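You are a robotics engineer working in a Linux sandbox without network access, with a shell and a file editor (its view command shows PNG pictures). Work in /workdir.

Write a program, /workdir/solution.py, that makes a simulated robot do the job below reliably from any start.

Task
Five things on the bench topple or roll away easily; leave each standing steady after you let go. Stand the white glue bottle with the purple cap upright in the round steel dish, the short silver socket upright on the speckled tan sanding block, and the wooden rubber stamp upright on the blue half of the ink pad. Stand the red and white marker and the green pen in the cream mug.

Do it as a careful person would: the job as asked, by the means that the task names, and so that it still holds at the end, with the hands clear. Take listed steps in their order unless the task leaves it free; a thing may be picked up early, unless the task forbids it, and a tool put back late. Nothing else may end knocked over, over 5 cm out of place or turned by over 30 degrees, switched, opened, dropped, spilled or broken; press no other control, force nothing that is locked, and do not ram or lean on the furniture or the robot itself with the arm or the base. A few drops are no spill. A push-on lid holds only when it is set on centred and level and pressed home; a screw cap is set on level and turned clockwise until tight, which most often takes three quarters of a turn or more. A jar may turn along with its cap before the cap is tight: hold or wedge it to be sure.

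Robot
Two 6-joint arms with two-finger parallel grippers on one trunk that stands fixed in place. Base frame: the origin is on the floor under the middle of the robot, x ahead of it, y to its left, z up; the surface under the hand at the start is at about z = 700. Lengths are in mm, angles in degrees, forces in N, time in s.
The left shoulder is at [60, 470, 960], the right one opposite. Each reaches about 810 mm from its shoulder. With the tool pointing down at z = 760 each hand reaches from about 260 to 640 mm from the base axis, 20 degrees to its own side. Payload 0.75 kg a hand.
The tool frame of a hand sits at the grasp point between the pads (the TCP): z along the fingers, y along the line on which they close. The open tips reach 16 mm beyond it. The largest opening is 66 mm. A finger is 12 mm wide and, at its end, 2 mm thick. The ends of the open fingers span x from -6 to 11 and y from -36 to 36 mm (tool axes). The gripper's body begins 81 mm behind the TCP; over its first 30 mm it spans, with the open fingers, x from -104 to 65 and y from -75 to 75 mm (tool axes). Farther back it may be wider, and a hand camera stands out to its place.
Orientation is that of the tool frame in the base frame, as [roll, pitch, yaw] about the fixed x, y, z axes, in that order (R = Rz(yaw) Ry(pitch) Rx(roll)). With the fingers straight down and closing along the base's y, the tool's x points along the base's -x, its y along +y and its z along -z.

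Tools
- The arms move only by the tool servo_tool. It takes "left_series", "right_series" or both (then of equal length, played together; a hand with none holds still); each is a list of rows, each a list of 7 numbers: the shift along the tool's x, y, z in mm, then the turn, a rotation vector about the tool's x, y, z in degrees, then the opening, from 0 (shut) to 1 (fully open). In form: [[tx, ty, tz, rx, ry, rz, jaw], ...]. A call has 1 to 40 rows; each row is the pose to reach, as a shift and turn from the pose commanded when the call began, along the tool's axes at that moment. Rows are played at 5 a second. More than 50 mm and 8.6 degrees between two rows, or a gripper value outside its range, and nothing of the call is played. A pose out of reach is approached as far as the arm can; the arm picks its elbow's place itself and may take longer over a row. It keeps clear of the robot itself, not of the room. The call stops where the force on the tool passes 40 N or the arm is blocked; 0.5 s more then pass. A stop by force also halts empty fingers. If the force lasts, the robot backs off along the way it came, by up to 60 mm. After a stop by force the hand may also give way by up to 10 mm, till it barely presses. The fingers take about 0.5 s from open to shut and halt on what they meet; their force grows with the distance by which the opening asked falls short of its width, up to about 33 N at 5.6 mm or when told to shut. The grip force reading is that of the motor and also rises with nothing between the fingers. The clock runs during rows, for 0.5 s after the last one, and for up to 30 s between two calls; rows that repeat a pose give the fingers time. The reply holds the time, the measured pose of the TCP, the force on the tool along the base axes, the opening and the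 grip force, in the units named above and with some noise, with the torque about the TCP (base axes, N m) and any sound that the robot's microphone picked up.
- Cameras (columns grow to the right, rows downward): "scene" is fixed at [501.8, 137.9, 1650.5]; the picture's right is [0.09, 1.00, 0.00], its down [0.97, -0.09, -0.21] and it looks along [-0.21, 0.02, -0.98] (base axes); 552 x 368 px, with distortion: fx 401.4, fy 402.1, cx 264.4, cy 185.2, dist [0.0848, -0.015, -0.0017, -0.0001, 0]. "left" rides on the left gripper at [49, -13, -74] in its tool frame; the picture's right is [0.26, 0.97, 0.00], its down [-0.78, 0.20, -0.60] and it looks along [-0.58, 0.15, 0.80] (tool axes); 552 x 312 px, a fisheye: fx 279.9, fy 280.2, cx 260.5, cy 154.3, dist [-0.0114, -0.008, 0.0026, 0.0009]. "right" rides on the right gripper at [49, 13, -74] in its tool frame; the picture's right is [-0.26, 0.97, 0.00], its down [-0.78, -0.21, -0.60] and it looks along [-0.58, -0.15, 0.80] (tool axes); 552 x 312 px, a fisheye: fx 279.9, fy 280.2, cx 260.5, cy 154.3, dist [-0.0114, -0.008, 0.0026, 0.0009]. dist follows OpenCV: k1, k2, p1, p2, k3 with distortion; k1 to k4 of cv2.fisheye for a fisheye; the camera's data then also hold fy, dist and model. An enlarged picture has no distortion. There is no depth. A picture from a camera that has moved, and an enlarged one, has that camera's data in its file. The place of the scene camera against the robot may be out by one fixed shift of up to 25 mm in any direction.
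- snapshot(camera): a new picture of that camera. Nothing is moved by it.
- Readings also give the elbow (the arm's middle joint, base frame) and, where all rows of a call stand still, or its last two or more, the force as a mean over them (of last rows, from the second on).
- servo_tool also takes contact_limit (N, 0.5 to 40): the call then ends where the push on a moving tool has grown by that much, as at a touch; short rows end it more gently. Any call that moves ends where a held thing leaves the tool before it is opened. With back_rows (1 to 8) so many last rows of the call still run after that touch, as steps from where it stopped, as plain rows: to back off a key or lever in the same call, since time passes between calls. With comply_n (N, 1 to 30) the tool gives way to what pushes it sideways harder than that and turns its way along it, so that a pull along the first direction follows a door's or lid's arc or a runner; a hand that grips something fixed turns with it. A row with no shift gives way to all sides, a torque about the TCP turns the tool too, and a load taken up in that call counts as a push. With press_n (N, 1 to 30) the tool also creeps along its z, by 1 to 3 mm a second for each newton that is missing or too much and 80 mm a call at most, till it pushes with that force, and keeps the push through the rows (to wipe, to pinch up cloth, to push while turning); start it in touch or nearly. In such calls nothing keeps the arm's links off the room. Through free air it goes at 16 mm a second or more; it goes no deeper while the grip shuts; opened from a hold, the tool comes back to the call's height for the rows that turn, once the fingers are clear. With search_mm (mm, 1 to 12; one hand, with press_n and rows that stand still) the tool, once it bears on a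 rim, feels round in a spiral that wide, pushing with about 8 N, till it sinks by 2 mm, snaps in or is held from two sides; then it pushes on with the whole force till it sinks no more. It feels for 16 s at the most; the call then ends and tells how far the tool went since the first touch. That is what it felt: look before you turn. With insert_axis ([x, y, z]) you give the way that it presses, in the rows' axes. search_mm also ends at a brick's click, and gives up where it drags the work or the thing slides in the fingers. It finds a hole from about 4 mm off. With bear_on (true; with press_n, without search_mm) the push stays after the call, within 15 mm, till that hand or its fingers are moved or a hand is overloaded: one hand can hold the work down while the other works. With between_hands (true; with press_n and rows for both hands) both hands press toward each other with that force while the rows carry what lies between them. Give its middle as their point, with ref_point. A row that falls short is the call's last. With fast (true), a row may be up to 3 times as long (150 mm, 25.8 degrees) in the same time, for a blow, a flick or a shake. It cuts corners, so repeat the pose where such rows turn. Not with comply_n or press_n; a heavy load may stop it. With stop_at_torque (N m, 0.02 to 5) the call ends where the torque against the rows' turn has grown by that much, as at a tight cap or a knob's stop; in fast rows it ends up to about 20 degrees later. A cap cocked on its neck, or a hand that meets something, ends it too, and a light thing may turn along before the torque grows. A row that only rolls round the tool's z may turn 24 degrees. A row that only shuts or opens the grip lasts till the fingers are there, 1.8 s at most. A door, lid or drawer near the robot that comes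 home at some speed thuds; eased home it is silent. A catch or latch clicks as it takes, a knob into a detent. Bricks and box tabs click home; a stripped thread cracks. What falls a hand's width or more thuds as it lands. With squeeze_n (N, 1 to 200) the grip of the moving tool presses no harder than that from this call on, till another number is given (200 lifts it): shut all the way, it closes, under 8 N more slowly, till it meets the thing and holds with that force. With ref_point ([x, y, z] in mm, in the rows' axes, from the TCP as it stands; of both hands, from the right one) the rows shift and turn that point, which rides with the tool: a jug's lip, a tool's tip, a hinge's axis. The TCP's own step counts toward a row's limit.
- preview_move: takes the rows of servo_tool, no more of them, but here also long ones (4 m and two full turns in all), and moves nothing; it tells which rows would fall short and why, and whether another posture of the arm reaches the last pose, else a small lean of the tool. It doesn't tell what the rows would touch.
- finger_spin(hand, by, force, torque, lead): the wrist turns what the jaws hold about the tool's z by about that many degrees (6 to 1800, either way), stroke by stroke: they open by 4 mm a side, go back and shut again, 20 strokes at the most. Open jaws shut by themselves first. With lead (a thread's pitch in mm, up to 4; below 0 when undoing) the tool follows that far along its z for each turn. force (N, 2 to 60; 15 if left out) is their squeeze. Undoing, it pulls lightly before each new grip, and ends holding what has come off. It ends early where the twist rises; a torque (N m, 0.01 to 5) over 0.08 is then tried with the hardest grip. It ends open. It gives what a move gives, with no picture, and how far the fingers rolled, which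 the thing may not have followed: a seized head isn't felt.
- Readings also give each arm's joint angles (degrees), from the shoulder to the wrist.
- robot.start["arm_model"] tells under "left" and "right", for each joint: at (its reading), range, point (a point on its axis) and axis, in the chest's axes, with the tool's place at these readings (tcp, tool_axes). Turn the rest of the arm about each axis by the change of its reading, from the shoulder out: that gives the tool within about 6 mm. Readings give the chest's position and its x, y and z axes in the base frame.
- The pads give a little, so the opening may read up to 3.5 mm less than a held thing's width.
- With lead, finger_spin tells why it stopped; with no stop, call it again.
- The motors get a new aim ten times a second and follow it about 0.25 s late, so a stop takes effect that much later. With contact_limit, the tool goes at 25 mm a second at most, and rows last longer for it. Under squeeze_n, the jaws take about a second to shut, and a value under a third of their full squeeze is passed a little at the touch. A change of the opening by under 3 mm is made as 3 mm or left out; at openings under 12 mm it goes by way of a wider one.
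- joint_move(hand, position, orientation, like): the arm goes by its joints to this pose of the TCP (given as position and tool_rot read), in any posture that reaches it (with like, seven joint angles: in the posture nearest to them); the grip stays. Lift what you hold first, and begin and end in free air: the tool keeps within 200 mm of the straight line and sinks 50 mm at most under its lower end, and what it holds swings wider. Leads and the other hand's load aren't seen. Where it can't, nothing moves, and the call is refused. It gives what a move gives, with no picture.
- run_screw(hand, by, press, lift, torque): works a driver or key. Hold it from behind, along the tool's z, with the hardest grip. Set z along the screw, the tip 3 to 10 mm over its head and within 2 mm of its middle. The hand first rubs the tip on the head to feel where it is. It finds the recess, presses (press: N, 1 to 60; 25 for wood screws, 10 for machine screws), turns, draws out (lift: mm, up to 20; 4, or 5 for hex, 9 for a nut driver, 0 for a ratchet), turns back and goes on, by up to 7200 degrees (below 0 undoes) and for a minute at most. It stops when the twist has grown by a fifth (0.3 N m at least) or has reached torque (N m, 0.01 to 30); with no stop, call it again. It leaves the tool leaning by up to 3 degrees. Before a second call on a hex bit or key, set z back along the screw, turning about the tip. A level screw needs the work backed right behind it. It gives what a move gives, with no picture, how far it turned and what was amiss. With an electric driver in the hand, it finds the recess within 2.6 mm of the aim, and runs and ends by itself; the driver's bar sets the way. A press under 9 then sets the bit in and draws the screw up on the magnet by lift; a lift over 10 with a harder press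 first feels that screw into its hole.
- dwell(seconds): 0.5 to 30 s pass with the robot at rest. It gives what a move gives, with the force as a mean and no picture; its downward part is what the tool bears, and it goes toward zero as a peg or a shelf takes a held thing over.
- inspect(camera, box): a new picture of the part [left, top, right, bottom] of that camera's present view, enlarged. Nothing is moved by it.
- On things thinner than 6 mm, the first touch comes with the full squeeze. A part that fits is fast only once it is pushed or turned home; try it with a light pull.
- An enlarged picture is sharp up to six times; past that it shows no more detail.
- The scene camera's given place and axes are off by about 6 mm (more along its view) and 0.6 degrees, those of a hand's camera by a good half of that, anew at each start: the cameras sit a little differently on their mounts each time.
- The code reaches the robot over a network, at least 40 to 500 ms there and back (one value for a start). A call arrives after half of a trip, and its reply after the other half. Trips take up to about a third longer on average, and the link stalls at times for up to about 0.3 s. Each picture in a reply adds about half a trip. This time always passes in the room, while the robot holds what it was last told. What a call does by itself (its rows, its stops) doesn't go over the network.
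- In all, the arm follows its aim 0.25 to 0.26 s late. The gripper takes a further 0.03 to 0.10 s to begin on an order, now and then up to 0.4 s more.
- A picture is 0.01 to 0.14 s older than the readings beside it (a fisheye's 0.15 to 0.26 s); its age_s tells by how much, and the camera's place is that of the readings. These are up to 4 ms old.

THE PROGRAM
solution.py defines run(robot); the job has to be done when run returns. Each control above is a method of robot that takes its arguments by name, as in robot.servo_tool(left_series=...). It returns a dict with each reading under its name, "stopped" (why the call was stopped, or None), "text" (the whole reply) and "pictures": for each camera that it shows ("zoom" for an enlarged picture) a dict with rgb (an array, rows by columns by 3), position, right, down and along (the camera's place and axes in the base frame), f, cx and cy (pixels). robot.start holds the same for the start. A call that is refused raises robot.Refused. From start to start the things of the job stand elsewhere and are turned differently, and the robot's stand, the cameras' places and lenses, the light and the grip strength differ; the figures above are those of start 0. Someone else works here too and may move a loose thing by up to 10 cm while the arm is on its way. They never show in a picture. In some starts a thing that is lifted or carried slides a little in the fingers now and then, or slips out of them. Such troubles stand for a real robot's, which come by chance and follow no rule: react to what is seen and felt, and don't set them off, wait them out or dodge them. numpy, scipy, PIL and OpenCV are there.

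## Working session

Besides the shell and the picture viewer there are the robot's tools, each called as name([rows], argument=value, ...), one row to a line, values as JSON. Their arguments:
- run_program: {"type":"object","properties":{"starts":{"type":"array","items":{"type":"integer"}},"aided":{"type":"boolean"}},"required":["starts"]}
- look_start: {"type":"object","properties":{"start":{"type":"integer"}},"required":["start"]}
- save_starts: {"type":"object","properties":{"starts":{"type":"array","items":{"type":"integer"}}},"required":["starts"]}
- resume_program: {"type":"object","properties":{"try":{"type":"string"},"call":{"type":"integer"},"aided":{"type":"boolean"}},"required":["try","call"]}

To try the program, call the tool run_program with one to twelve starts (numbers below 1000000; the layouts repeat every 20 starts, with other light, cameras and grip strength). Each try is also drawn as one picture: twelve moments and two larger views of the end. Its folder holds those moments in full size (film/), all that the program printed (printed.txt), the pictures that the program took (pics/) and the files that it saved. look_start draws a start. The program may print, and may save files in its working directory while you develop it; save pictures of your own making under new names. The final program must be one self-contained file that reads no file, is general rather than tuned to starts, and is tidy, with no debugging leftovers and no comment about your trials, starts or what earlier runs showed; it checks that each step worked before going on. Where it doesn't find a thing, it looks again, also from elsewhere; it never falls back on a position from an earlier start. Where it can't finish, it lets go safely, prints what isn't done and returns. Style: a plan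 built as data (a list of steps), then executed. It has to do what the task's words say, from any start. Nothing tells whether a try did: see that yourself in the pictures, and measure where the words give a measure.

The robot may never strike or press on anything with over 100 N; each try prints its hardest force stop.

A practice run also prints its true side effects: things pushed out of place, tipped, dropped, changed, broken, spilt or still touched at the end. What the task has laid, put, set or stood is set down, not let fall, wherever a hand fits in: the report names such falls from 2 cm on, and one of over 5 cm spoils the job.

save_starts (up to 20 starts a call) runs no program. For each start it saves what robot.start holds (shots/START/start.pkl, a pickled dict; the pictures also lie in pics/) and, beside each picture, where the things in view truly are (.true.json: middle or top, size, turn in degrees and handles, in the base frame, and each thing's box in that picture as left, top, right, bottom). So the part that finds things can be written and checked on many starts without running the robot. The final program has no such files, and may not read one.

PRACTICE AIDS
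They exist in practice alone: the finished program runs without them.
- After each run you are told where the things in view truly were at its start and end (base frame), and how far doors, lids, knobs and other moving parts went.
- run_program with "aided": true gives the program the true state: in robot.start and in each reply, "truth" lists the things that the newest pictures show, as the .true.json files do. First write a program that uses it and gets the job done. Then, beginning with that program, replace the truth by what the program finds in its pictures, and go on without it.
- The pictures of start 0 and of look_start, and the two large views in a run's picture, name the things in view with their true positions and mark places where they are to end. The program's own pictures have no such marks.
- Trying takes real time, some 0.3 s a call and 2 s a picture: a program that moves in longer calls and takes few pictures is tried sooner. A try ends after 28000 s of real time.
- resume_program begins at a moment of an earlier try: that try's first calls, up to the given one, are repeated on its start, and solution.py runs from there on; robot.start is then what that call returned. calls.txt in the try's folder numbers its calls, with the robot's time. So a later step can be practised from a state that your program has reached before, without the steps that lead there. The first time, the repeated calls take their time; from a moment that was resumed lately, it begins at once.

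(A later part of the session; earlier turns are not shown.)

```bash
cd /workdir; ls runs/006_start0 runs/006_start0/film; wc -l src/*.py; wc runs/006_start0/trace.txt
```

```text
runs/006_start0:
calls.txt
film
film.png
log.pkl
pics
printed.txt
solution.py
trace.txt

runs/006_start0/film:
00_0s.png
01_47s.png
02_85s.png
03_150s.png
04_211s.png
05_299s.png
06_414s.png
07_576s.png
08_749s.png
09_924s.png
10_1080s.png
11_1225s.png
  104 src/a_base.py
   61 src/b_things.py
  229 src/c1_view.py
  132 src/c2_find.py
   68 src/d_kin.py
  253 src/e_arm.py
  219 src/f_bench.py
  215 src/g_plan.py
  198 src/h_job.py
 1479 total
  587 12903 60456 runs/006_start0/trace.txt
```

```bash
cd /workdir; cat src/a_base.py src/b_things.py src/c1_view.py
```

```text
"""Stand the glue bottle, the socket and the stamp on their places, and two pens in the mug.

The scene camera finds the things and maps the grain of the bench top. A hand's camera matches
that grain, which tells where the hand truly is among the things. Lengths are in mm, angles in
degrees; a pose is a 4 x 4 matrix in the frame of that map, where the bench top is at z = BENCH.
"""
from dataclasses import dataclass

import cv2
import numpy as np
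from scipy.optimize import least_squares
from scipy.spatial import cKDTree
from scipy.spatial.transform import Rotation

PLAN = [
    ("bottle", "dish"),
    ("socket", "block"),
    ("stamp", "pad"),
    ("marker", "mug"),
    ("pen", "mug"),
]
TRIES_PER_STEP = 7
BENCH = 700.0


class Setback(Exception):
    """A move or a check came out otherwise than planned."""


# ---------------------------------------------------------------------------------- geometry

UP = np.array([0.0, 0.0, 1.0])


def turn(x=0.0, y=0.0, z=0.0):
    """The pose that only turns, by a rotation vector."""
    T = np.eye(4)
    T[:3, :3] = cv2.Rodrigues(np.radians([x, y, z], dtype=float))[0]
    return T


def shift(x=0.0, y=0.0, z=0.0):
    """The pose that only shifts."""
    T = np.eye(4)
    T[:3, 3] = x, y, z
    return T


def carried(T, points):
    """Points given in the frame (or frames) T, in the frame that T is given in."""
    return points @ np.swapaxes(T[..., :3, :3], -1, -2) + T[..., None, :3, 3]


def twist(A, B):
    """The shift and the rotation vector, along the common axes, that lead from pose A to B."""
    spin = Rotation.from_matrix(B[:3, :3] @ A[:3, :3].T).as_rotvec(degrees=True)
    return np.r_[B[:3, 3] - A[:3, 3], spin]


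def nudged(T, step):
    """Pose T after a twist."""
    return shift(*(T[:3, 3] + step[:3])) @ turn(*step[3:]) @ shift(*-T[:3, 3]) @ T


def line(A, B, spacing=5.0, angle=2.0):
    """Poses on the straight way from A to B."""
    step = twist(A, B)
    count = int(max(np.linalg.norm(step[:3]) / spacing, np.linalg.norm(step[3:]) / angle)) + 2
    return np.array([nudged(A, step * part) for part in np.linspace(0, 1, count)])


def spaced(low, high, spacing):
    return np.linspace(low, high, int(np.ceil(abs(high - low) / spacing)) + 1)


def grid(xs, ys, zs):
    return np.stack(np.meshgrid(xs, ys, zs, indexing="ij"), -1).reshape(-1, 3).astype(float)


def circle(radius, z, count):
    angle = np.linspace(0, 2 * np.pi, count, endpoint=False)
    return np.c_[radius * np.cos(angle), radius * np.sin(angle), np.full(count, float(z))]


def lathed(*profile):
    """Points all over the round body with these (radius, z) corners."""
    rings = [np.linspace(a, b, int(np.hypot(*np.subtract(a, b)) / 8) + 2) for a, b in zip(profile, profile[1:])]
    return np.vstack([circle(radius, z, max(12, int(radius))) for radius, z in np.unique(np.vstack(rings), axis=0)])


def brick(xs, ys, zs, spacing=8.0):
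    """Points all over the box with these (low, high) sides."""
    points = grid(*(spaced(*side, spacing) for side in (xs, ys, zs)))
    return points[((points == points.min(0)) | (points == points.max(0))).any(1)]


def blur(image, sigma):
    return cv2.GaussianBlur(image, (0, 0), sigma)


def ramp(value, low, high):
    return np.clip((value - low) / (high - low), 0, 1)


# ------------------------------------------------------------------------------------ things

@dataclass
class Kind:
    """A thing in its own frame: it stands on the origin, with z up."""

    parts: list             # (colour, points) of its convex parts; the first colour is sought
    rings: tuple = ()       # (radius, z) of round edges, by which bare steel is found
    period: float = 360.0   # the turn about z after which it looks the same; 0 if it is round
    lying: tuple = ()       # the poses in which it may lie on a level through the origin
    stands: bool = True     # whether it stands by itself
    grips: tuple = ()       # heights at which the fingers may take it
    width: float = 0.0      # its width there
    lowest_tip: float = 0.0  # when it stands, the fingertips stay this far above its foot
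    load: float = 0.0       # its mass in kg
    seat: float = 0.0       # the height of the surface that it offers to other things

    def __post_init__(self):
        self.cloud = np.vstack([points for _, points in self.parts])
        self.rests = [np.eye(4)] * self.stands + list(self.lying)


def laid(axis_height, length, lean=0.0):
    """The pose of a thing that lies on its side, with the middle of its axis over the origin."""
    return shift(z=axis_height) @ turn(x=90 - lean) @ shift(z=-length / 2)


OVAL = np.array([1.0, 0.636, 1.0])
KINDS = {
    "pad": Kind([("blue", brick((-49.5, 49.5), (-30.5, 30.5), (13.5, 14))),
                 ("other", brick((-54, 54), (-35, 35), (0, 6)))], period=180, seat=14),
    "block": Kind([("wood", brick((-55, 55), (-31, 31), (0, 29.5)))], period=180, seat=30),
    "mug": Kind([("cream", lathed((37, 0), (39.5, 4), (39.5, 95))),
                 ("cream", brick((39, 70), (-6, 6), (74, 82))),
                 ("cream", brick((68, 75), (-6, 6), (40, 74))),
                 ("cream", brick((39, 66), (-6, 6), (22, 32)))], seat=10),
    "dish": Kind([("other", lathed((63, 0), (75, 42)))], rings=((74.6, 42), (63, 14)), period=0, seat=14),
    "bottle": Kind([("purple", lathed((14.5, 130), (14.5, 146), (6.5, 151))),
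                    ("purple", lathed((6.5, 151), (3, 175))),
                    ("white", np.vstack([lathed((33, 85), (33, 102), (26, 116)) * OVAL, circle(14, 129, 14)])),
                    ("any", lathed((31, 0), (33, 5), (33, 85)) * OVAL)],
                   period=180, lying=(laid(21, 175),), grips=(139,), width=29, lowest_tip=130, load=0.25),
    "stamp": Kind([("wood", lathed((7.5, 37), (14, 52), (15.5, 60), (13.5, 69), (8, 75), (1, 77))),
                   ("wood", lathed((8.7, 15), (7.5, 37))),
                   ("wood", brick((-31, 31), (-15, 15), (10, 15))),
                   ("any", brick((-31, 31), (-15, 15), (0, 10)))],
                  period=180, lying=(laid(15, 77),), grips=(60,), width=31, lowest_tip=40, load=0.05),
    "marker": Kind([("red", lathed((9, 91), (9, 134), (7, 139))),
                    ("red", lathed((7.5, 0), (8.5, 8))),
                    ("white", lathed((8.5, 8), (8.5, 89)))],
                   lying=(laid(9, 139),), stands=False, grips=(112, 27), width=18, load=0.02),
    "pen": Kind([("green", lathed((5, 50), (5, 133))),
                 ("dark", lathed((4.5, 16), (5, 50))),
                 ("other", lathed((0.5, 0), (4, 16))),
                 ("other", lathed((2, 133), (2, 142)))],
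                lying=(laid(5, 142),), stands=False, grips=(116, 28), width=10, load=0.01),
    "socket": Kind([("other", lathed((13, 0), (13, 28)))], rings=((9.3, 14),), period=0,
                   grips=(17,), width=24, lowest_tip=7, load=0.07),
}


# ---------------------------------------------------------------------------------- pictures

# colour: hue, its tolerance, and the saturations between which it fades in, against the bench
COLOURS = {
    "purple": (57, 24, 0.15, 0.40),
    "red": (-3, 24, 0.20, 0.55),
    "green": (-133, 32, 0.12, 0.35),
    "blue": (122, 20, 0.25, 0.55),
    "wood": (-54, 24, 0.14, 0.30),
    "cream": (-64, 32, 0.04, 0.11),
}
BENCH_TINT = np.array([-0.06, 0.0])


def camera_pose(picture):
    left, _, right = np.linalg.svd(np.array([picture["right"], picture["down"], picture["along"]], float).T)
    T = shift(*picture["position"])
    T[:3, :3] = left @ right
    return T


def tint_of(rgb):
    """Log red and log blue over green."""
    level = np.log(rgb.astype(np.float32) + 10)
    return level[..., ::2] - level[..., 1:2]


def bench_tone(pixels):
    """The tint and the grey level of the bench top, which many of these pixels show."""
    tint, grey = tint_of(pixels), pixels.mean(1)
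    plain = (grey > 60) & (grey < 225) & (np.abs(tint - BENCH_TINT).max(1) < 0.13)
    if plain.sum() < 200:
        return BENCH_TINT, 130.0
    return np.median(tint[plain], axis=0), np.median(grey[plain])


class View:
    """A picture without distortion, its camera's pose, and the pixels that the robot leaves open."""

    def __init__(self, rgb, pose, f, centre):
        self.rgb, self.pose, self.f, self.centre = rgb, pose, f, np.array(centre, float)
        self.open = (blur(rgb.max(2), 1.5) > 0).astype(np.uint8)
        self.shades = {}

    def project(self, points):
        local = (points - self.pose[:3, 3]) @ self.pose[:3, :3]
        return local[..., :2] / np.maximum(local[..., 2:], 3.0) * self.f + self.centre

    def depth(self, points):
        return (points - self.pose[:3, 3]) @ self.pose[:3, 2]

    def rays(self, pixels):
        """The directions in which pixels look, each one unit deep."""
        flat = (pixels - self.centre) / self.f
        return flat @ self.pose[:3, :2].T + self.pose[:3, 2]

    def on_level(self, pixels, z):
        rays = self.rays(pixels)
        return self.pose[:3, 3] + rays * (z - self.pose[2, 3]) / np.minimum(rays[..., 2:], -0.02)

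    def paint(self, mask, points, value, margin=0.0):
        """Fill the outline of a convex body, grown by a margin, in a mask of this picture."""
        depth = self.depth(points)
        if depth.max() > 3.0:
            hull = cv2.convexHull(np.clip(self.project(points[depth > 3.0]), -4000, 4000).round().astype(np.int32))
            cv2.fillConvexPoly(mask, hull, value)
            if margin:
                cv2.polylines(mask, [hull], True, value, int(2 * margin * self.f / max(depth.mean(), 40)) + 1)

    def from_above(self, image, low, size, z):
        """An image of this view redrawn on a level, one pixel a millimetre, rows along x."""
        points = grid(low[0] + np.arange(size[0]), low[1] + np.arange(size[1]), [z]).reshape(*size, 3)
        pixels = self.project(points).astype(np.float32)
        return cv2.remap(image, pixels, None, cv2.INTER_LINEAR)

    def shade(self, colour):
        """How well each pixel matches a colour, from 0 to 1."""
        if not self.shades:
            soft = blur(self.rgb.astype(np.float32), 0.8)
            bench_tint, bench_grey = bench_tone(self.rgb[self.open > 0][::7])
            red, blue = np.moveaxis(tint_of(soft) - bench_tint, 2, 0)
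            glare = ramp(soft.max(2), 205, 255)
            hue, saturation = np.degrees(np.arctan2(blue, red)), np.hypot(red, blue) * (1 + glare)
            for name, (middle, tolerance, faint, full) in COLOURS.items():
                off = np.abs((hue - middle + 180) % 360 - 180)
                self.shades[name] = ramp(-off, -tolerance - 10, -tolerance + 6) * ramp(saturation, faint, full)
            self.shades["blue"] *= ramp(soft[..., 2] / bench_grey, 0.6, 0.9)
            self.shades["cream"] *= ramp(-saturation, -0.50, -0.36) * ramp(soft[..., 0] / bench_grey, 0.3, 0.5)
            reach = 5 + 10 * self.f / (self.pose[2, 3] - BENCH)
            for name in ("cream", "wood"):
                nearby = cv2.dilate(blur(self.shades[name], 2.0), np.ones((int(reach), int(reach))))
                self.shades[name] = np.maximum(self.shades[name], np.minimum(glare, nearby))
            self.shades["dark"] = ramp(-soft[..., 1] / bench_grey, -0.95, -0.55)
            self.shades["white"] = (ramp(soft.min(2), 1.1 * bench_grey, min(1.5 * bench_grey, 240))
                                    * ramp(-saturation, -0.25, -0.12))
        return self.shades[colour].astype(np.float32, copy=False)


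def view_of(picture, pose):
    return View(picture["rgb"], pose, picture["f"], (picture["cx"], picture["cy"]))


def stitched(pictures, pose):
    """One view out of enlarged pictures that one camera took from one place."""
    f = np.median([picture["f"] for picture in pictures])
    corners = np.vstack([(np.array([(0, 0), p["rgb"].shape[1::-1]]) - (p["cx"], p["cy"])) * f / p["f"]
                         for p in pictures])
    centre, size = -corners.min(0), np.ptp(corners, axis=0).astype(int)
    total = np.zeros((size[1], size[0], 4), np.float32)
    for p in pictures:
        scale = f / p["f"]
        warp = np.c_[scale * np.eye(2), centre - scale * np.array([p["cx"], p["cy"]])]
        weight = np.outer(*(np.minimum(np.hanning(n + 2)[1:-1], 0.2) for n in p["rgb"].shape[:2]))[..., None]
        tile = np.dstack([p["rgb"] * weight, weight]).astype(np.float32)
        total += cv2.warpAffine(tile, warp, tuple(size))
    rgb = total[..., :3] / np.maximum(total[..., 3:], 1e-12)
    return View(rgb.round().clip(0, 255).astype(np.uint8), pose, f, centre)


class BenchMap:
    """The grain of the bench top, by which a hand's camera tells where it is."""

    LOW, SIZE = np.array([120, -750]), np.array([800, 1500])

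    def __init__(self):
        self.total = np.zeros(self.SIZE, np.float32)
        self.weight = np.zeros(self.SIZE, np.float32)

    @staticmethod
    def grain(view, bare, low, size):
        """The fine mottle of the bare bench from above, at an even contrast, and where it is seen."""
        sigma = 0.4 * view.f / (view.pose[2, 3] - BENCH + 40)
        level = np.log(view.from_above(blur(view.rgb.astype(np.float32), sigma), low, size, BENCH) + 6)
        grey = level.mean(2)
        soft = blur(grey, 1.2)
        slope = np.hypot(cv2.Sobel(soft, -1, 1, 0), cv2.Sobel(soft, -1, 0, 1)) / 8
        seen = ((view.from_above(bare, low, size, BENCH) > 0) & (slope < 0.022) & (soft > np.log(50))
                & (soft < np.log(240)) & (np.abs(blur(level - grey[..., None], 1.5)).max(2) < 0.16))
        seen = cv2.erode(seen.astype(np.float32), np.ones((5, 5)))

        def mean(image, sigma):
            return blur(image * seen, sigma) / (blur(seen, sigma) + 1e-4)

        mottle = mean(grey, 1.0) - mean(grey, 4.0)
        mottle -= mean(mottle, 4.0)
        return np.clip(mottle / (np.sqrt(mean(mottle ** 2, 8.0)) + 0.0005), -2.5, 2.5) * seen, seen

    def add(self, view, bare):
        """Take in a view of the scene camera; give the mask of the bare bench in it."""
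        mottle, seen = self.grain(view, bare, self.LOW, self.SIZE)
        self.total += mottle
        self.weight += seen
        return seen.astype(np.uint8)

    def matches(self, view, bare, reach, size):
        """Patches of the bench: where the view puts them, where the map has them, and how alike they are."""
        pixels = np.argwhere(bare[::12, ::12])[:, ::-1] * 12.0
        pixels = pixels[view.rays(pixels)[:, 2] < -0.28 * np.linalg.norm(view.rays(pixels), axis=1)]
        if len(pixels) < 30:
            return np.zeros((0, 5))
        ground = view.on_level(pixels, BENCH)[:, :2]
        low, high = (np.clip(np.percentile(ground, share, axis=0) + pad, self.LOW, self.LOW + self.SIZE).astype(int)
                     for share, pad in ((2, -10), (98, 10)))
        if (high - low).min() <= size:
            return np.zeros((0, 5))
        mottle, seen = self.grain(view, bare, low, high - low)
        stride = int(max(size / 3, np.sqrt(seen.sum() / 90)))
        found = []
        for i in range(0, len(seen) - size, stride):
            for j in range(0, seen.shape[1] - size, stride):
                patch = np.s_[i:i + size, j:j + size]
                corner = low + (i, j) - self.LOW
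                first, last = np.maximum(corner - reach, 0), corner + size + reach
                window = np.s_[first[0]:last[0], first[1]:last[1]]
                weight = self.weight[window]
                if seen[patch].mean() < 0.45 or weight.max() == 0:
                    continue
                shared = cv2.matchTemplate(np.minimum(weight, 1), seen[patch], cv2.TM_CCORR).clip(0.3 * size ** 2)
                alike = cv2.matchTemplate(self.total[window] / np.maximum(weight, 1), mottle[patch], cv2.TM_CCORR)
                place, height = peak(alike / np.sqrt(shared))
                if place is not None:
                    middle = np.argwhere(seen[patch]).mean(0)
                    quality = height / np.sqrt(shared[tuple(place.round().astype(int))])
                    found.append([*(low + (i, j) + middle), *(self.LOW + first + place + middle), quality])
        found = np.reshape(found, (-1, 5))
        return found[found[:, 4] > 0.22]

    def register(self, view, bare, reach):
        """Move a view to where its grain matches the map; give that twist's covariance, or None."""
        guess, step = view.pose, np.zeros(6)
        for reach, size, tolerance in ((reach, 52, 5.0), (10, 40, 2.0), (5, 32, 1.0)):
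            found = self.matches(view, bare, reach, size)
            if len(found) < 6:
                break
            pixels = view.project(np.c_[found[:, :2], np.full(len(found), BENCH)])
            _, agree = cv2.estimateAffine2D(found[:, :2].copy(), found[:, 2:4].copy(),
                                            ransacReprojThreshold=1.5 * tolerance + 0.04 * reach)
            agree = agree[:, 0] > 0

            def misses(step):
                view.pose = nudged(guess, step)
                return view.on_level(pixels, BENCH)[:, :2] - found[:, 2:4]

            def residuals(step):
                weighted = misses(step)[agree] * found[agree, 4:] / (0.25 * tolerance)
                return np.r_[weighted.ravel(), step[:3] / 20, step[3:] / 4]

            for _ in range(3):
                fit = least_squares(residuals, step, loss="soft_l1")
                step = fit.x
                agree = np.linalg.norm(misses(step), axis=1) < 1.3 * tolerance
            if agree.sum() < 6:
                break
        else:
            if agree.mean() > 0.4:
                return 4 * np.linalg.inv(fit.jac.T @ fit.jac + 1e-4 * np.eye(6))
        view.pose = guess
        return None


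def peak(surface):
    """The place of a surface's highest point, between its samples, and its height; None at an edge."""
    i, j = np.unravel_index(surface.argmax(), surface.shape)
    if not (0 < i < len(surface) - 1 and 0 < j < surface.shape[1] - 1):
        return None, surface[i, j]
    before, after = surface[[i - 1, i], [j, j - 1]], surface[[i + 1, i], [j, j + 1]]
    return (i, j) + 0.5 * (after - before) / (2 * surface[i, j] - before - after + 1e-9), surface[i, j]
```

```bash
cd /workdir; cat src/c2_find.py src/d_kin.py
```

```text
def probes(view, kind, pose):
    """For each colour of a thing at this pose, points that the view shows on it and just beside it."""
    clouds = [carried(pose, points) for _, points in kind.parts]
    pixels = [view.project(cloud) for cloud in clouds]
    depth = max(view.depth(np.vstack(clouds)).mean(), 40.0)
    low, high = np.vstack(pixels).min(0), np.vstack(pixels).max(0)
    scale = min(1.2 * depth / view.f, 200 / (high - low).max())
    low = low - 7 / scale
    labels = np.full(((high - low) * scale + 8).astype(int)[::-1], -1.0, np.float32)
    for i in np.argsort([-np.linalg.norm(cloud.mean(0) - view.pose[:3, 3]) for cloud in clouds]):
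        hull = cv2.convexHull(((pixels[i] - low) * scale * 16).astype(np.int32))
        cv2.fillConvexPoly(labels, hull, int(i), shift=4)
    colours = np.array([colour for colour, _ in kind.parts] + ["other"])[labels.astype(int)]
    found = []
    for colour in dict.fromkeys(colour for colour, _ in kind.parts if colour not in ("any", "other")):
        on = (colours == colour).astype(np.uint8)
        beside = (cv2.dilate(on, np.ones((9, 9))) > on) & (colours != "any")
        deep = max(np.mean([view.depth(c).mean() for c, part in zip(clouds, kind.parts) if part[0] == colour]), 20)
        sets = []
        for mask in (on > cv2.erode(on, np.ones((13, 13))), beside):
            spots = np.argwhere(mask)[:, ::-1]
            spots = spots[np.unique(np.arange(350) * 0.618034 % 1 * len(spots) // 1).astype(int)] if len(spots) else spots
            sets.append(view.pose[:3, 3] + deep * view.rays(spots / scale + low))
        found.append((colour, *sets))
    return found


def colour_scores(view, usable, kind, pose, shifts):
    """How well a thing's colours fit at each of these level shifts, and how much of it would show."""
    scores, shown = [], []
    for colour, *sets in probes(view, kind, pose):
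        means = []
        for points in sets:
            if len(points) == 0:
                means.append(np.zeros((2, len(shifts))))
                continue
            pixels = view.project(points + shifts[:, None]).astype(np.float32)
            counts = cv2.remap(usable, pixels, None, cv2.INTER_NEAREST)
            match = cv2.remap(view.shade(colour), pixels, None, cv2.INTER_LINEAR)
            share = counts.mean(1)
            means.append(((match * counts).mean(1) / np.maximum(share, 0.5), share))
        scores.append(means[0][0] - means[1][0])
        shown.append(means[0][1])
    return np.average(scores, axis=0, weights=[2.5, 1][:len(scores)]), shown[0]


def ring_scores(view, usable, kind, low, size, z):
    """How well a thing's round edges fit at each place of a level, and how much of them would show."""
    scores, shown = [], []
    grey = np.log(view.rgb.mean(2, dtype=np.float32) + 10)
    for radius, height in kind.rings:
        pad = int(radius) + 4
        frame = low - pad, np.add(size, 2 * pad), z + height
        level = blur(view.from_above(blur(grey, 0.3 * view.f / (view.pose[2, 3] - z + 40)), *frame), 0.6)
        counts = cv2.erode(view.from_above(usable, *frame), np.ones((5, 5))).astype(np.float32)
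        slope = (cv2.Sobel(level, -1, 0, 1) + 1j * cv2.Sobel(level, -1, 1, 0)) / 8
        edge = counts * slope ** 2 / (np.abs(slope) ** 2 + 0.015 ** 2)
        offset = np.add.outer(np.arange(-pad, pad + 1), 1j * np.arange(-pad, pad + 1))
        band = np.exp(-0.5 * (np.abs(offset) - radius) ** 2)
        radial = band * np.exp(2j * np.angle(offset)) / band.sum()
        share = cv2.filter2D(counts, -1, band / band.sum())[pad:-pad, pad:-pad]
        fit = sum(cv2.filter2D(np.float32(part(edge)), -1, part(radial)) for part in (np.real, np.imag))
        scores.append(fit[pad:-pad, pad:-pad] / np.maximum(share, 0.5))
        shown.append(share)
    return np.mean(scores, axis=0), np.mean(shown, axis=0)


@dataclass
class Sighting:
    pose: np.ndarray
    score: float    # 1 for a perfect fit
    shown: float    # the share of the thing that is open to the view


def spun(pose, kind, angle):
    """A thing's pose after a turn about the upright through its middle."""
    middle = carried(pose, kind.cloud).mean(0) if pose[2, 2] < 0.99 else pose[:3, 3]
    return shift(*middle) @ turn(z=angle) @ shift(*-middle) @ pose


def best_near(view, usable, kind, pose, step, angles):
    """The best fit among some turns of a pose and a square of shifts round it."""
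    shifts = grid(*[step * np.arange(-4, 5)] * 2, [0])
    best = Sighting(pose, -9.0, 0.0)
    for angle in angles:
        turned = spun(pose, kind, angle)
        scores, shown = colour_scores(view, usable, kind, turned, shifts)
        k = np.argmax(scores - 1e-4 * np.linalg.norm(shifts, axis=1))
        if scores[k] > best.score:
            best = Sighting(shift(*shifts[k]) @ turned, scores[k], shown[k])
    return best


def refit(view, usable, kind, pose):
    """The best fit of a thing within a centimetre or so of a pose."""
    if kind.rings:
        low = pose[:2, 3].round() - 12
        scores, shown = ring_scores(view, usable, kind, low, (25, 25), pose[2, 3])
        place, score = peak(scores)
        if place is None:
            return Sighting(pose, 0.0, shown[12, 12])
        return Sighting(shift(*(low + place), pose[2, 3]), score, shown[12, 12])
    for step, angle in ((2.5, 8.0), (1.2, 4.0), (0.6, 2.0), (0.3, 1.0)):
        best = best_near(view, usable, kind, pose, step, angle * np.array([0, -1, 1, -2, 2]))
        pose = best.pose
    return best


def search(view, usable, kind, z=BENCH):
    """The best fit of a thing anywhere in a view, resting in any way on a level."""
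    if kind.rings:
        scores, _ = ring_scores(view, usable, kind, BenchMap.LOW, BenchMap.SIZE, z)
        place = BenchMap.LOW + np.unravel_index(scores.argmax(), scores.shape)
        return refit(view, usable, kind, shift(*place, z))
    colour, points = kind.parts[0]
    small = cv2.resize(view.shade(colour) * usable, None, fx=0.25, fy=0.25, interpolation=cv2.INTER_AREA)
    sigma = np.sort(np.ptp(points, axis=0))[1] * 0.08 * view.f / (view.pose[2, 3] - z)
    strength = blur(small, sigma) - 0.7 * blur(small, 2 * sigma)
    tops = np.argwhere((strength == cv2.dilate(strength, np.ones((9, 9)))) & (strength > 0.08))
    rough = []
    for top in sorted(tops, key=lambda top: -strength[tuple(top)])[:8]:
        for rest in kind.rests:
            middle = carried(rest, points).mean(0)
            spot = view.on_level(top[::-1] * 4.0 + 1.5, z + middle[2])
            for angle in np.arange(0, kind.period if rest[2, 2] > 0.99 else 360, 20):
                pose = shift(*spot) @ turn(z=angle) @ shift(*-middle) @ rest
                if (spot[:2] > BenchMap.LOW).all() and (spot[:2] < BenchMap.LOW + BenchMap.SIZE).all():
                    rough.append(best_near(view, usable, kind, pose, 4.0, [0]))
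    fits = [refit(view, usable, kind, fit.pose) for fit in sorted(rough, key=lambda fit: -fit.score)[:4]]
    return max(fits, key=lambda fit: fit.score, default=Sighting(np.eye(4), 0.0, 0.0))


# -------------------------------------------------------------------------------- kinematics

UPPER_ARM, FOREARM, HAND_LENGTH, ELBOW_OFFSET = 305.9, 300.0, 199.8, 11.23
JOINT_LOW = np.array([-150.0, -95.0, 22.0, -160.0, 12.0, -163.0])
JOINT_HIGH = np.array([150.0, 64.0, 160.0, 160.0, 118.0, 163.0])


def about(axis, angle):
    """Rotation matrices about the y (1) or the z (2) axis."""
    c, s = np.cos(np.radians(angle)), np.sin(np.radians(angle))
    R = np.zeros(np.shape(angle) + (3, 3))
    i, j = (2, 0) if axis == 1 else (0, 1)
    R[..., axis, axis], R[..., i, i], R[..., j, j], R[..., j, i], R[..., i, j] = 1, c, c, s, -s
    return R


def forward(shoulder, q):
    """The tool's pose, and a point on each joint's axis and its direction, at joint angles q."""
    heading = about(2, q[..., 0])
    fore = heading @ about(1, q[..., 1] + q[..., 2])
    rolled = fore @ about(2, q[..., 3])
    R = rolled @ about(1, q[..., 4]) @ about(2, q[..., 5])
    elbow = shoulder + UPPER_ARM * (heading @ about(1, q[..., 1] + ELBOW_OFFSET))[..., 2]
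    wrist = elbow + FOREARM * fore[..., 2]
    T = np.zeros(q.shape[:-1] + (4, 4))
    T[..., :3, :3], T[..., :3, 3], T[..., 3, 3] = R, wrist + HAND_LENGTH * R[..., 2], 1
    base = np.broadcast_to(shoulder, elbow.shape)
    points = np.stack([base, base, elbow, wrist, wrist, wrist], -2)
    axes = np.stack([heading[..., 2], heading[..., 1], heading[..., 1],
                     fore[..., 2], rolled[..., 1], R[..., 2]], -2)
    return T, points, axes


def inverse(shoulder, T):
    """Joint angles for tool poses, elbow up and wrist bent down; out of reach, the arm is straight."""
    d = T[..., :3, 3] - HAND_LENGTH * T[..., :3, 2] - shoulder
    far = np.minimum(np.linalg.norm(d, axis=-1), UPPER_ARM + FOREARM)
    pitch = np.arctan2(np.hypot(d[..., 0], d[..., 1]), d[..., 2])

    def corner(a, b):
        return np.arccos(np.clip((a * a + far * far - b * b) / (2 * a * far), -1, 1))

    heading = np.degrees(np.arctan2(d[..., 1], d[..., 0]))
    upper = np.degrees(pitch - corner(UPPER_ARM, FOREARM)) - ELBOW_OFFSET
    fore = np.degrees(pitch + corner(FOREARM, UPPER_ARM))
    M = np.swapaxes(about(2, heading) @ about(1, fore), -1, -2) @ T[..., :3, :3]
    wrist = np.degrees([np.arctan2(M[..., 1, 2], M[..., 0, 2]), np.arccos(np.clip(M[..., 2, 2], -1, 1)),
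                        np.arctan2(M[..., 2, 1], -M[..., 2, 0])])
    return np.stack([heading, upper, fore - upper, *wrist], -1)


def joint_room(q):
    """How far the joint nearest to a limit is from it."""
    return np.minimum(q - JOINT_LOW, JOINT_HIGH - q).min(-1)


def gravity(shoulder, q, load):
    """Roughly the torque (N m) that the arm's weight and a load (kg) put on each joint."""
    T, points, axes = forward(shoulder, q)
    tcp = T[..., :3, 3]
    torque = np.zeros(q.shape)
    for place, mass, joints in ((points[..., 2, :], 0.9, 2), (points[..., 3, :], 0.7, 3),
                                (tcp - 120 * T[..., :3, 2], 0.7, 6), (tcp, load, 6)):
        moment = np.cross(place[..., None, :] - points, -UP) * mass * 9.81e-3
        torque[..., :joints] += (moment * axes).sum(-1)[..., :joints]
    return torque
```

```bash
cd /workdir; cat src/e_arm.py
```

```text
# --------------------------------------------------------------------------------------- arm

FULL_GAP = 66.0
DOWN = turn(y=180)
FINGERTIP = np.array([4.0, 0.0, 16.0])
# joint angle minus its command: a sag and a friction, each a constant plus a share of the torque
SAG = np.array([[0, 0.085, -0.355, 0, 0, 0], [0, 0.157, 0.196, 0.3, 0.3, 0]])
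FRICTION = np.array([[0.16, 0.486, 0.2, 0.2, 0.27, 0.19], [0, 0.087, 0.07, 0, 0, 0]])
LEAST_STEP = np.array([0.04, 0.04, 0.05, 0.15, 0.15, 0.3])
# what sets the true hand off from its reading: the map's shift and turn, joint offsets, joint flex
ERROR_SIZE = np.array([15, 15, 6, 0.6, 0.6, 0.6, 0.8, 0.8, 0.8, 2.5, 2.5, 2.5, 0, 0.12, 0.15, 0.5, 0.5, 0])


def finger(gap, side):
    """The corners of a finger in the tool frame."""
    rows = ((16, (-0.8, 8.9), (0, 2.3)), (-14, (-11.4, 14.75), (2.9, 15.7)), (-55, (-26, 28), (6, 27)))
    return np.array([(x, side * (gap / 2 + y), z) for z, xs, ys in rows for x in xs for y in ys])


def hand_balls(gap):
    """Balls (x, y, z, radius) that fill the hand, the fingers first."""
    fingers = [(x, side * (gap / 2 + y), z, radius) for side in (-1, 1) for x, y, z, radius in (
        (4, 2, 11, 5.5), (3, 4, 2, 8), (2, 8, -11, 12), (1, 12, -27, 16), (-10, 15, -48, 17), (12, 15, -48, 17))]
    body = [(0, y, -90, 24) for y in (-54, -27, 0, 27, 54)]
    body += [(0, side * (gap / 2 + 10), -68, 23) for side in (-1, 1)]
    body += [(-9, 0, -118, 38), (-50, 0, -127, 20), (-87, -8, -118, 32), (-87, 8, -118, 32), (48, 0, -88, 23),
             (0, 0, -160, 36), (0, 0, -200, 45)]
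    return np.array(fingers + body, float)


class Arm:
    """One arm: where its hand truly is, and how to bring it to a pose in spite of its soft joints."""

    def __init__(self, robot, side):
        self.robot, self.side = robot, side
        self.sign = 1 if side == "left" else -1
        self.shoulder = np.array([60.0, 470.0 * self.sign, 960.0])
        self.rest = shift(45, 280 * self.sign, 1080) @ turn(z=-95 * self.sign) @ DOWN
        self.error, self.doubt = np.zeros(18), np.diag(ERROR_SIZE ** 2)
        self.heading, self.trim = np.zeros(6), np.zeros((3, 6))
        self.held, self.hold, self.opening = None, None, FULL_GAP
        self.note(robot.start)
        self.commanded = self.reading
        self.mount = np.linalg.inv(self.reading) @ camera_pose(robot.start["pictures"][side])
        self.lens, self.finger_views, self.last_seen = self.mount, [], None

    def note(self, reply):
        self.reading = shift(*reply[f"{self.side}_position"])
        self.reading[:3, :3] = Rotation.from_euler("xyz", reply[f"{self.side}_tool_rot"], degrees=True).as_matrix()
        self.gap = reply[f"{self.side}_finger_gap"]

    @property
    def joints(self):
        return inverse(self.shoulder, self.reading)

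    @property
    def pose(self):
        return self.true_pose(self.joints, self.error)

    def torque(self, q):
        return gravity(self.shoulder, q, KINDS[self.held].load if self.held else 0.0)

    @staticmethod
    def base(error):
        """The robot's base frame in the frame of the map."""
        pivot = shift(400, 0, BENCH)
        return nudged(pivot, error[:6]) @ np.linalg.inv(pivot)

    def true_pose(self, q, error):
        return self.base(error) @ forward(self.shoulder, q + error[6:12] + error[12:] * self.torque(q))[0]

    def joints_for(self, T):
        q = inverse(self.shoulder, np.linalg.inv(self.base(self.error)) @ T) - self.error[6:12]
        return q - self.error[12:] * self.torque(q)

    def balls(self, q, gap):
        """Centres and radii of balls that fill the hand and the forearm at these joint angles."""
        hand = hand_balls(gap)
        points = carried(self.base(self.error), forward(self.shoulder, q)[1])
        share = np.linspace(0, 0.8, 5)[:, None]
        forearm = points[..., 2:3, :] * (1 - share) + points[..., 3:4, :] * share
        centres = np.concatenate([carried(self.true_pose(q, self.error), hand[:, :3]), forearm], -2)
        return centres, np.r_[hand[:, 3], np.full(5, 45.0)]

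    def cover(self, view):
        """Close the pixels of the scene camera's view that this arm and its load may hide."""
        centres, radii = self.balls(self.joints, self.gap)
        margin = 30.0 if self.last_seen is None else 8.0
        for pixel, size in zip(view.project(centres), (radii + margin) * view.f / view.depth(centres)):
            cv2.circle(view.open, pixel.round().astype(int), int(size), 0, -1)
        view.paint(view.open, np.vstack([self.shoulder, centres[-5:]]), 0, 55 + margin)
        self.cover_load(view, self.pose)

    def cover_load(self, view, tool):
        if self.held:
            for _, points in KINDS[self.held].parts:
                view.paint(view.open, carried(tool @ self.hold, points), 0, 5.0)

    # ---- seeing

    def look(self, bench_map):
        """The view of the hand's camera, put in its true place by the bench's grain; None if that fails."""
        picture = self.robot.inspect(camera=self.side, box=[80, 0, 440, 240])["pictures"]["zoom"]
        self.reading = camera_pose(picture) @ np.linalg.inv(self.mount)
        if not self.held and len(self.finger_views) < 3:
            self.finger_views.append((picture, self.gap))
            self.place_lens()
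        q, tool = self.joints, self.pose
        if self.last_seen is not None:
            travel = np.abs(q - self.last_seen).sum()
            self.doubt += np.diag(np.r_[[0.4] * 3, [0] * 3, [0.02] * 3, [0.05] * 3, [0] * 6] ** 2 * (0.5 + travel / 8))
        view = view_of(picture, tool @ self.lens)
        for side in (-1, 1):
            view.paint(view.open, carried(tool, finger(self.gap, side)), 0, 2.0)
        self.cover_load(view, tool)
        guess = view.pose
        for reach in (70,) if self.last_seen is None else (25, 60):
            noise = bench_map.register(view, view.open, reach)
            if noise is not None and self.believe(q, guess, view.pose, noise):
                view.pose = self.pose @ self.lens
                return view
            view.pose = guess
        return None

    def believe(self, q, guess, seen, noise):
        """Take in where the camera was seen to be, unless that is too far from the guess."""
        slope = np.array([twist(guess, self.true_pose(q, self.error + step) @ self.lens)
                          for step in 0.01 * np.eye(18)]).T / 0.01
        surprise = twist(guess, seen)
        spread = slope @ self.doubt @ slope.T + noise + np.diag([0.3] * 3 + [0.05] * 3) ** 2
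        if surprise @ np.linalg.solve(spread, surprise) > 150:
            return False
        gain = self.doubt @ slope.T @ np.linalg.inv(spread)
        self.error = self.error + gain @ surprise
        self.doubt = self.doubt - gain @ slope @ self.doubt
        self.last_seen = q
        return True

    def place_lens(self):
        """Find how the camera sits on its mount from the outlines of the dark fingertips."""
        outlines = []
        for picture, gap in self.finger_views:
            points, outward = [], []
            for side in (-1, 1):
                corners = finger(gap, side)
                for a, b, count in ((7, 3, 8), (2, 0, 5), (0, 4, 8)):
                    points.append(np.linspace(corners[a], corners[b], count + 2)[1:-1])
                    x, y = np.diff(view_of(picture, self.mount).project(corners[[a, b]]), axis=0)[0]
                    outward += [side * np.array([-y, x]) / np.hypot(x, y)] * count
            level = blur(np.log(picture["rgb"].max(2) + np.float32(30)), 0.8)
            outlines.append((view_of(picture, self.mount), level, np.vstack(points), np.array(outward)))
        best = np.zeros(3)
        for step, count, across in ((1.0, 10, 4.0), (0.4, 4, 2.5), (0.15, 4, 1.5)):
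            shifts = best + grid(*[step * np.arange(-count, count + 1)] * 3)
            score = -1e-4 * (shifts ** 2).sum(1)
            for view, level, points, outward in outlines:
                pixels = view.project(points - shifts[:, None])
                outside, inside = (cv2.remap(level, np.float32(pixels + way * across * outward), None,
                                             cv2.INTER_LINEAR) for way in (1, -1))
                score += np.tanh((outside - inside) / 0.5).mean(1)
            best = shifts[score.argmax()]
        self.lens = shift(*best) @ self.mount

    # ---- moving

    def command_for(self, q):
        """The pose to command so that the joints, going their present ways, stop at q."""
        torque = self.torque(q)
        lag = (SAG[0] + SAG[1] * torque - self.heading * (FRICTION[0] + FRICTION[1] * np.abs(torque))
               + self.trim[self.heading.astype(int), range(6)])
        return forward(self.shoulder, q - lag)[0]

    def play(self, commands, openings):
        """Send tool poses and finger gaps as rows; a stop or a lost load is a setback."""
        for first in range(0, len(commands), 24):
            moves = np.linalg.inv(self.commanded) @ np.array(commands[first:first + 24])
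            rows = np.c_[moves[:, :3, 3], Rotation.from_matrix(moves[:, :3, :3]).as_rotvec(degrees=True),
                         np.clip(openings[first:first + 24], 0, FULL_GAP) / FULL_GAP]
            reply = self.robot.servo_tool(**{f"{self.side}_series": rows.tolist()})
            self.note(reply)
            self.commanded = self.commanded @ moves[-1]
            trouble = reply["stopped"] or next((key for key in reply if "out of reach" in key), None)
            if trouble:
                self.commanded = self.command_for(self.joints)
            if self.held and self.gap < 0.5 * KINDS[self.held].width:
                trouble, self.held = f"the {self.held} slipped out of the fingers", None
            if trouble:
                raise Setback(trouble)

    def follow(self, path, pace, free=True):
        """Go along joint angles, by at most pace mm a row. A move through free air teaches the friction."""
        q = self.joints
        path = np.vstack([q, path])
        steps = np.maximum(np.linalg.norm(np.diff(forward(self.shoulder, path)[0][:, :3, 3], axis=0), axis=1),
                           np.abs(np.diff(path, axis=0)).sum(1) * 3.5)
        gone = np.r_[0, np.cumsum(steps)]
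        phase = np.linspace(0, 1, int(1.6 * gone[-1] / pace) + 3)[1:]
        marks = gone[-1] * (phase - 0.6 * np.sin(2 * np.pi * phase) / (2 * np.pi))
        commands = [self.commanded]
        for aim in np.array([np.interp(marks, gone, angles) for angles in path.T]).T:
            moves = np.abs(aim - q) > LEAST_STEP
            self.heading, q = np.where(moves, np.sign(aim - q), self.heading), np.where(moves, aim, q)
            commands += list(line(commands[-1], self.command_for(aim), 45.0, 8.0)[1:])
        commands = commands[1:] + commands[-1:] * 2
        self.play(commands, [self.opening] * len(commands))
        if free:
            miss = np.clip(self.joints - path[-1], -0.8, 0.8)
            self.trim += 0.4 * miss
            self.trim[self.heading.astype(int), range(6)] += 0.5 * miss
            self.trim = self.trim.clip(-1.5, 1.5)

    def glide(self, T, pace=12.0, free=True):
        """Go straight to a pose."""
        path = self.joints_for(line(self.pose, T))
        if joint_room(path).min() < -5:
            raise Setback("a pose is out of the arm's reach")
        self.follow(path[1:], pace, free)

    def settle(self, T, tolerance):
        """Go straight to a pose, and make good what the joints' friction leaves over."""
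        for _ in range(4):
            self.glide(T)
            miss = np.linalg.norm(twist(self.pose, T)[:3])
            if miss > 12:
                raise Setback("something is in the hand's way")
            if miss < tolerance:
                return

    def touch_down(self, T):
        """Lower the hand past the pose where it should meet a surface, till it does; then ease off."""
        for depth in (2.5, 5.0, 7.5, 10.0):
            self.glide(shift(z=-depth) @ T, pace=5.0, free=False)
            height = self.pose[2, 3] - T[2, 3]
            if height + depth > 2.2:
                self.heading = np.zeros(6)
                self.play([self.command_for(self.joints)] * 2, [self.opening] * 2)
                return height
        raise Setback("no surface where one was expected")

    def set_fingers(self, opening, pace):
        """Bring the fingers to a gap, by pace mm a row; at 0 they squeeze what they meet."""
        openings = list(spaced(self.gap, opening, pace)[1:]) + [opening] * 3
        self.opening = opening
        self.play([self.commanded] * len(openings), openings)

    def go_to_rest(self):
        """Go to the resting pose by the robot's own joint move, which also renews the commanded pose."""
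        angles = Rotation.from_matrix(self.rest[:3, :3]).as_euler("xyz", degrees=True)
        self.note(self.robot.joint_move(hand=self.side, position=self.rest[:3, 3].tolist(),
                                        orientation=angles.tolist()))
        self.commanded, self.heading = self.rest, np.zeros(6)
```

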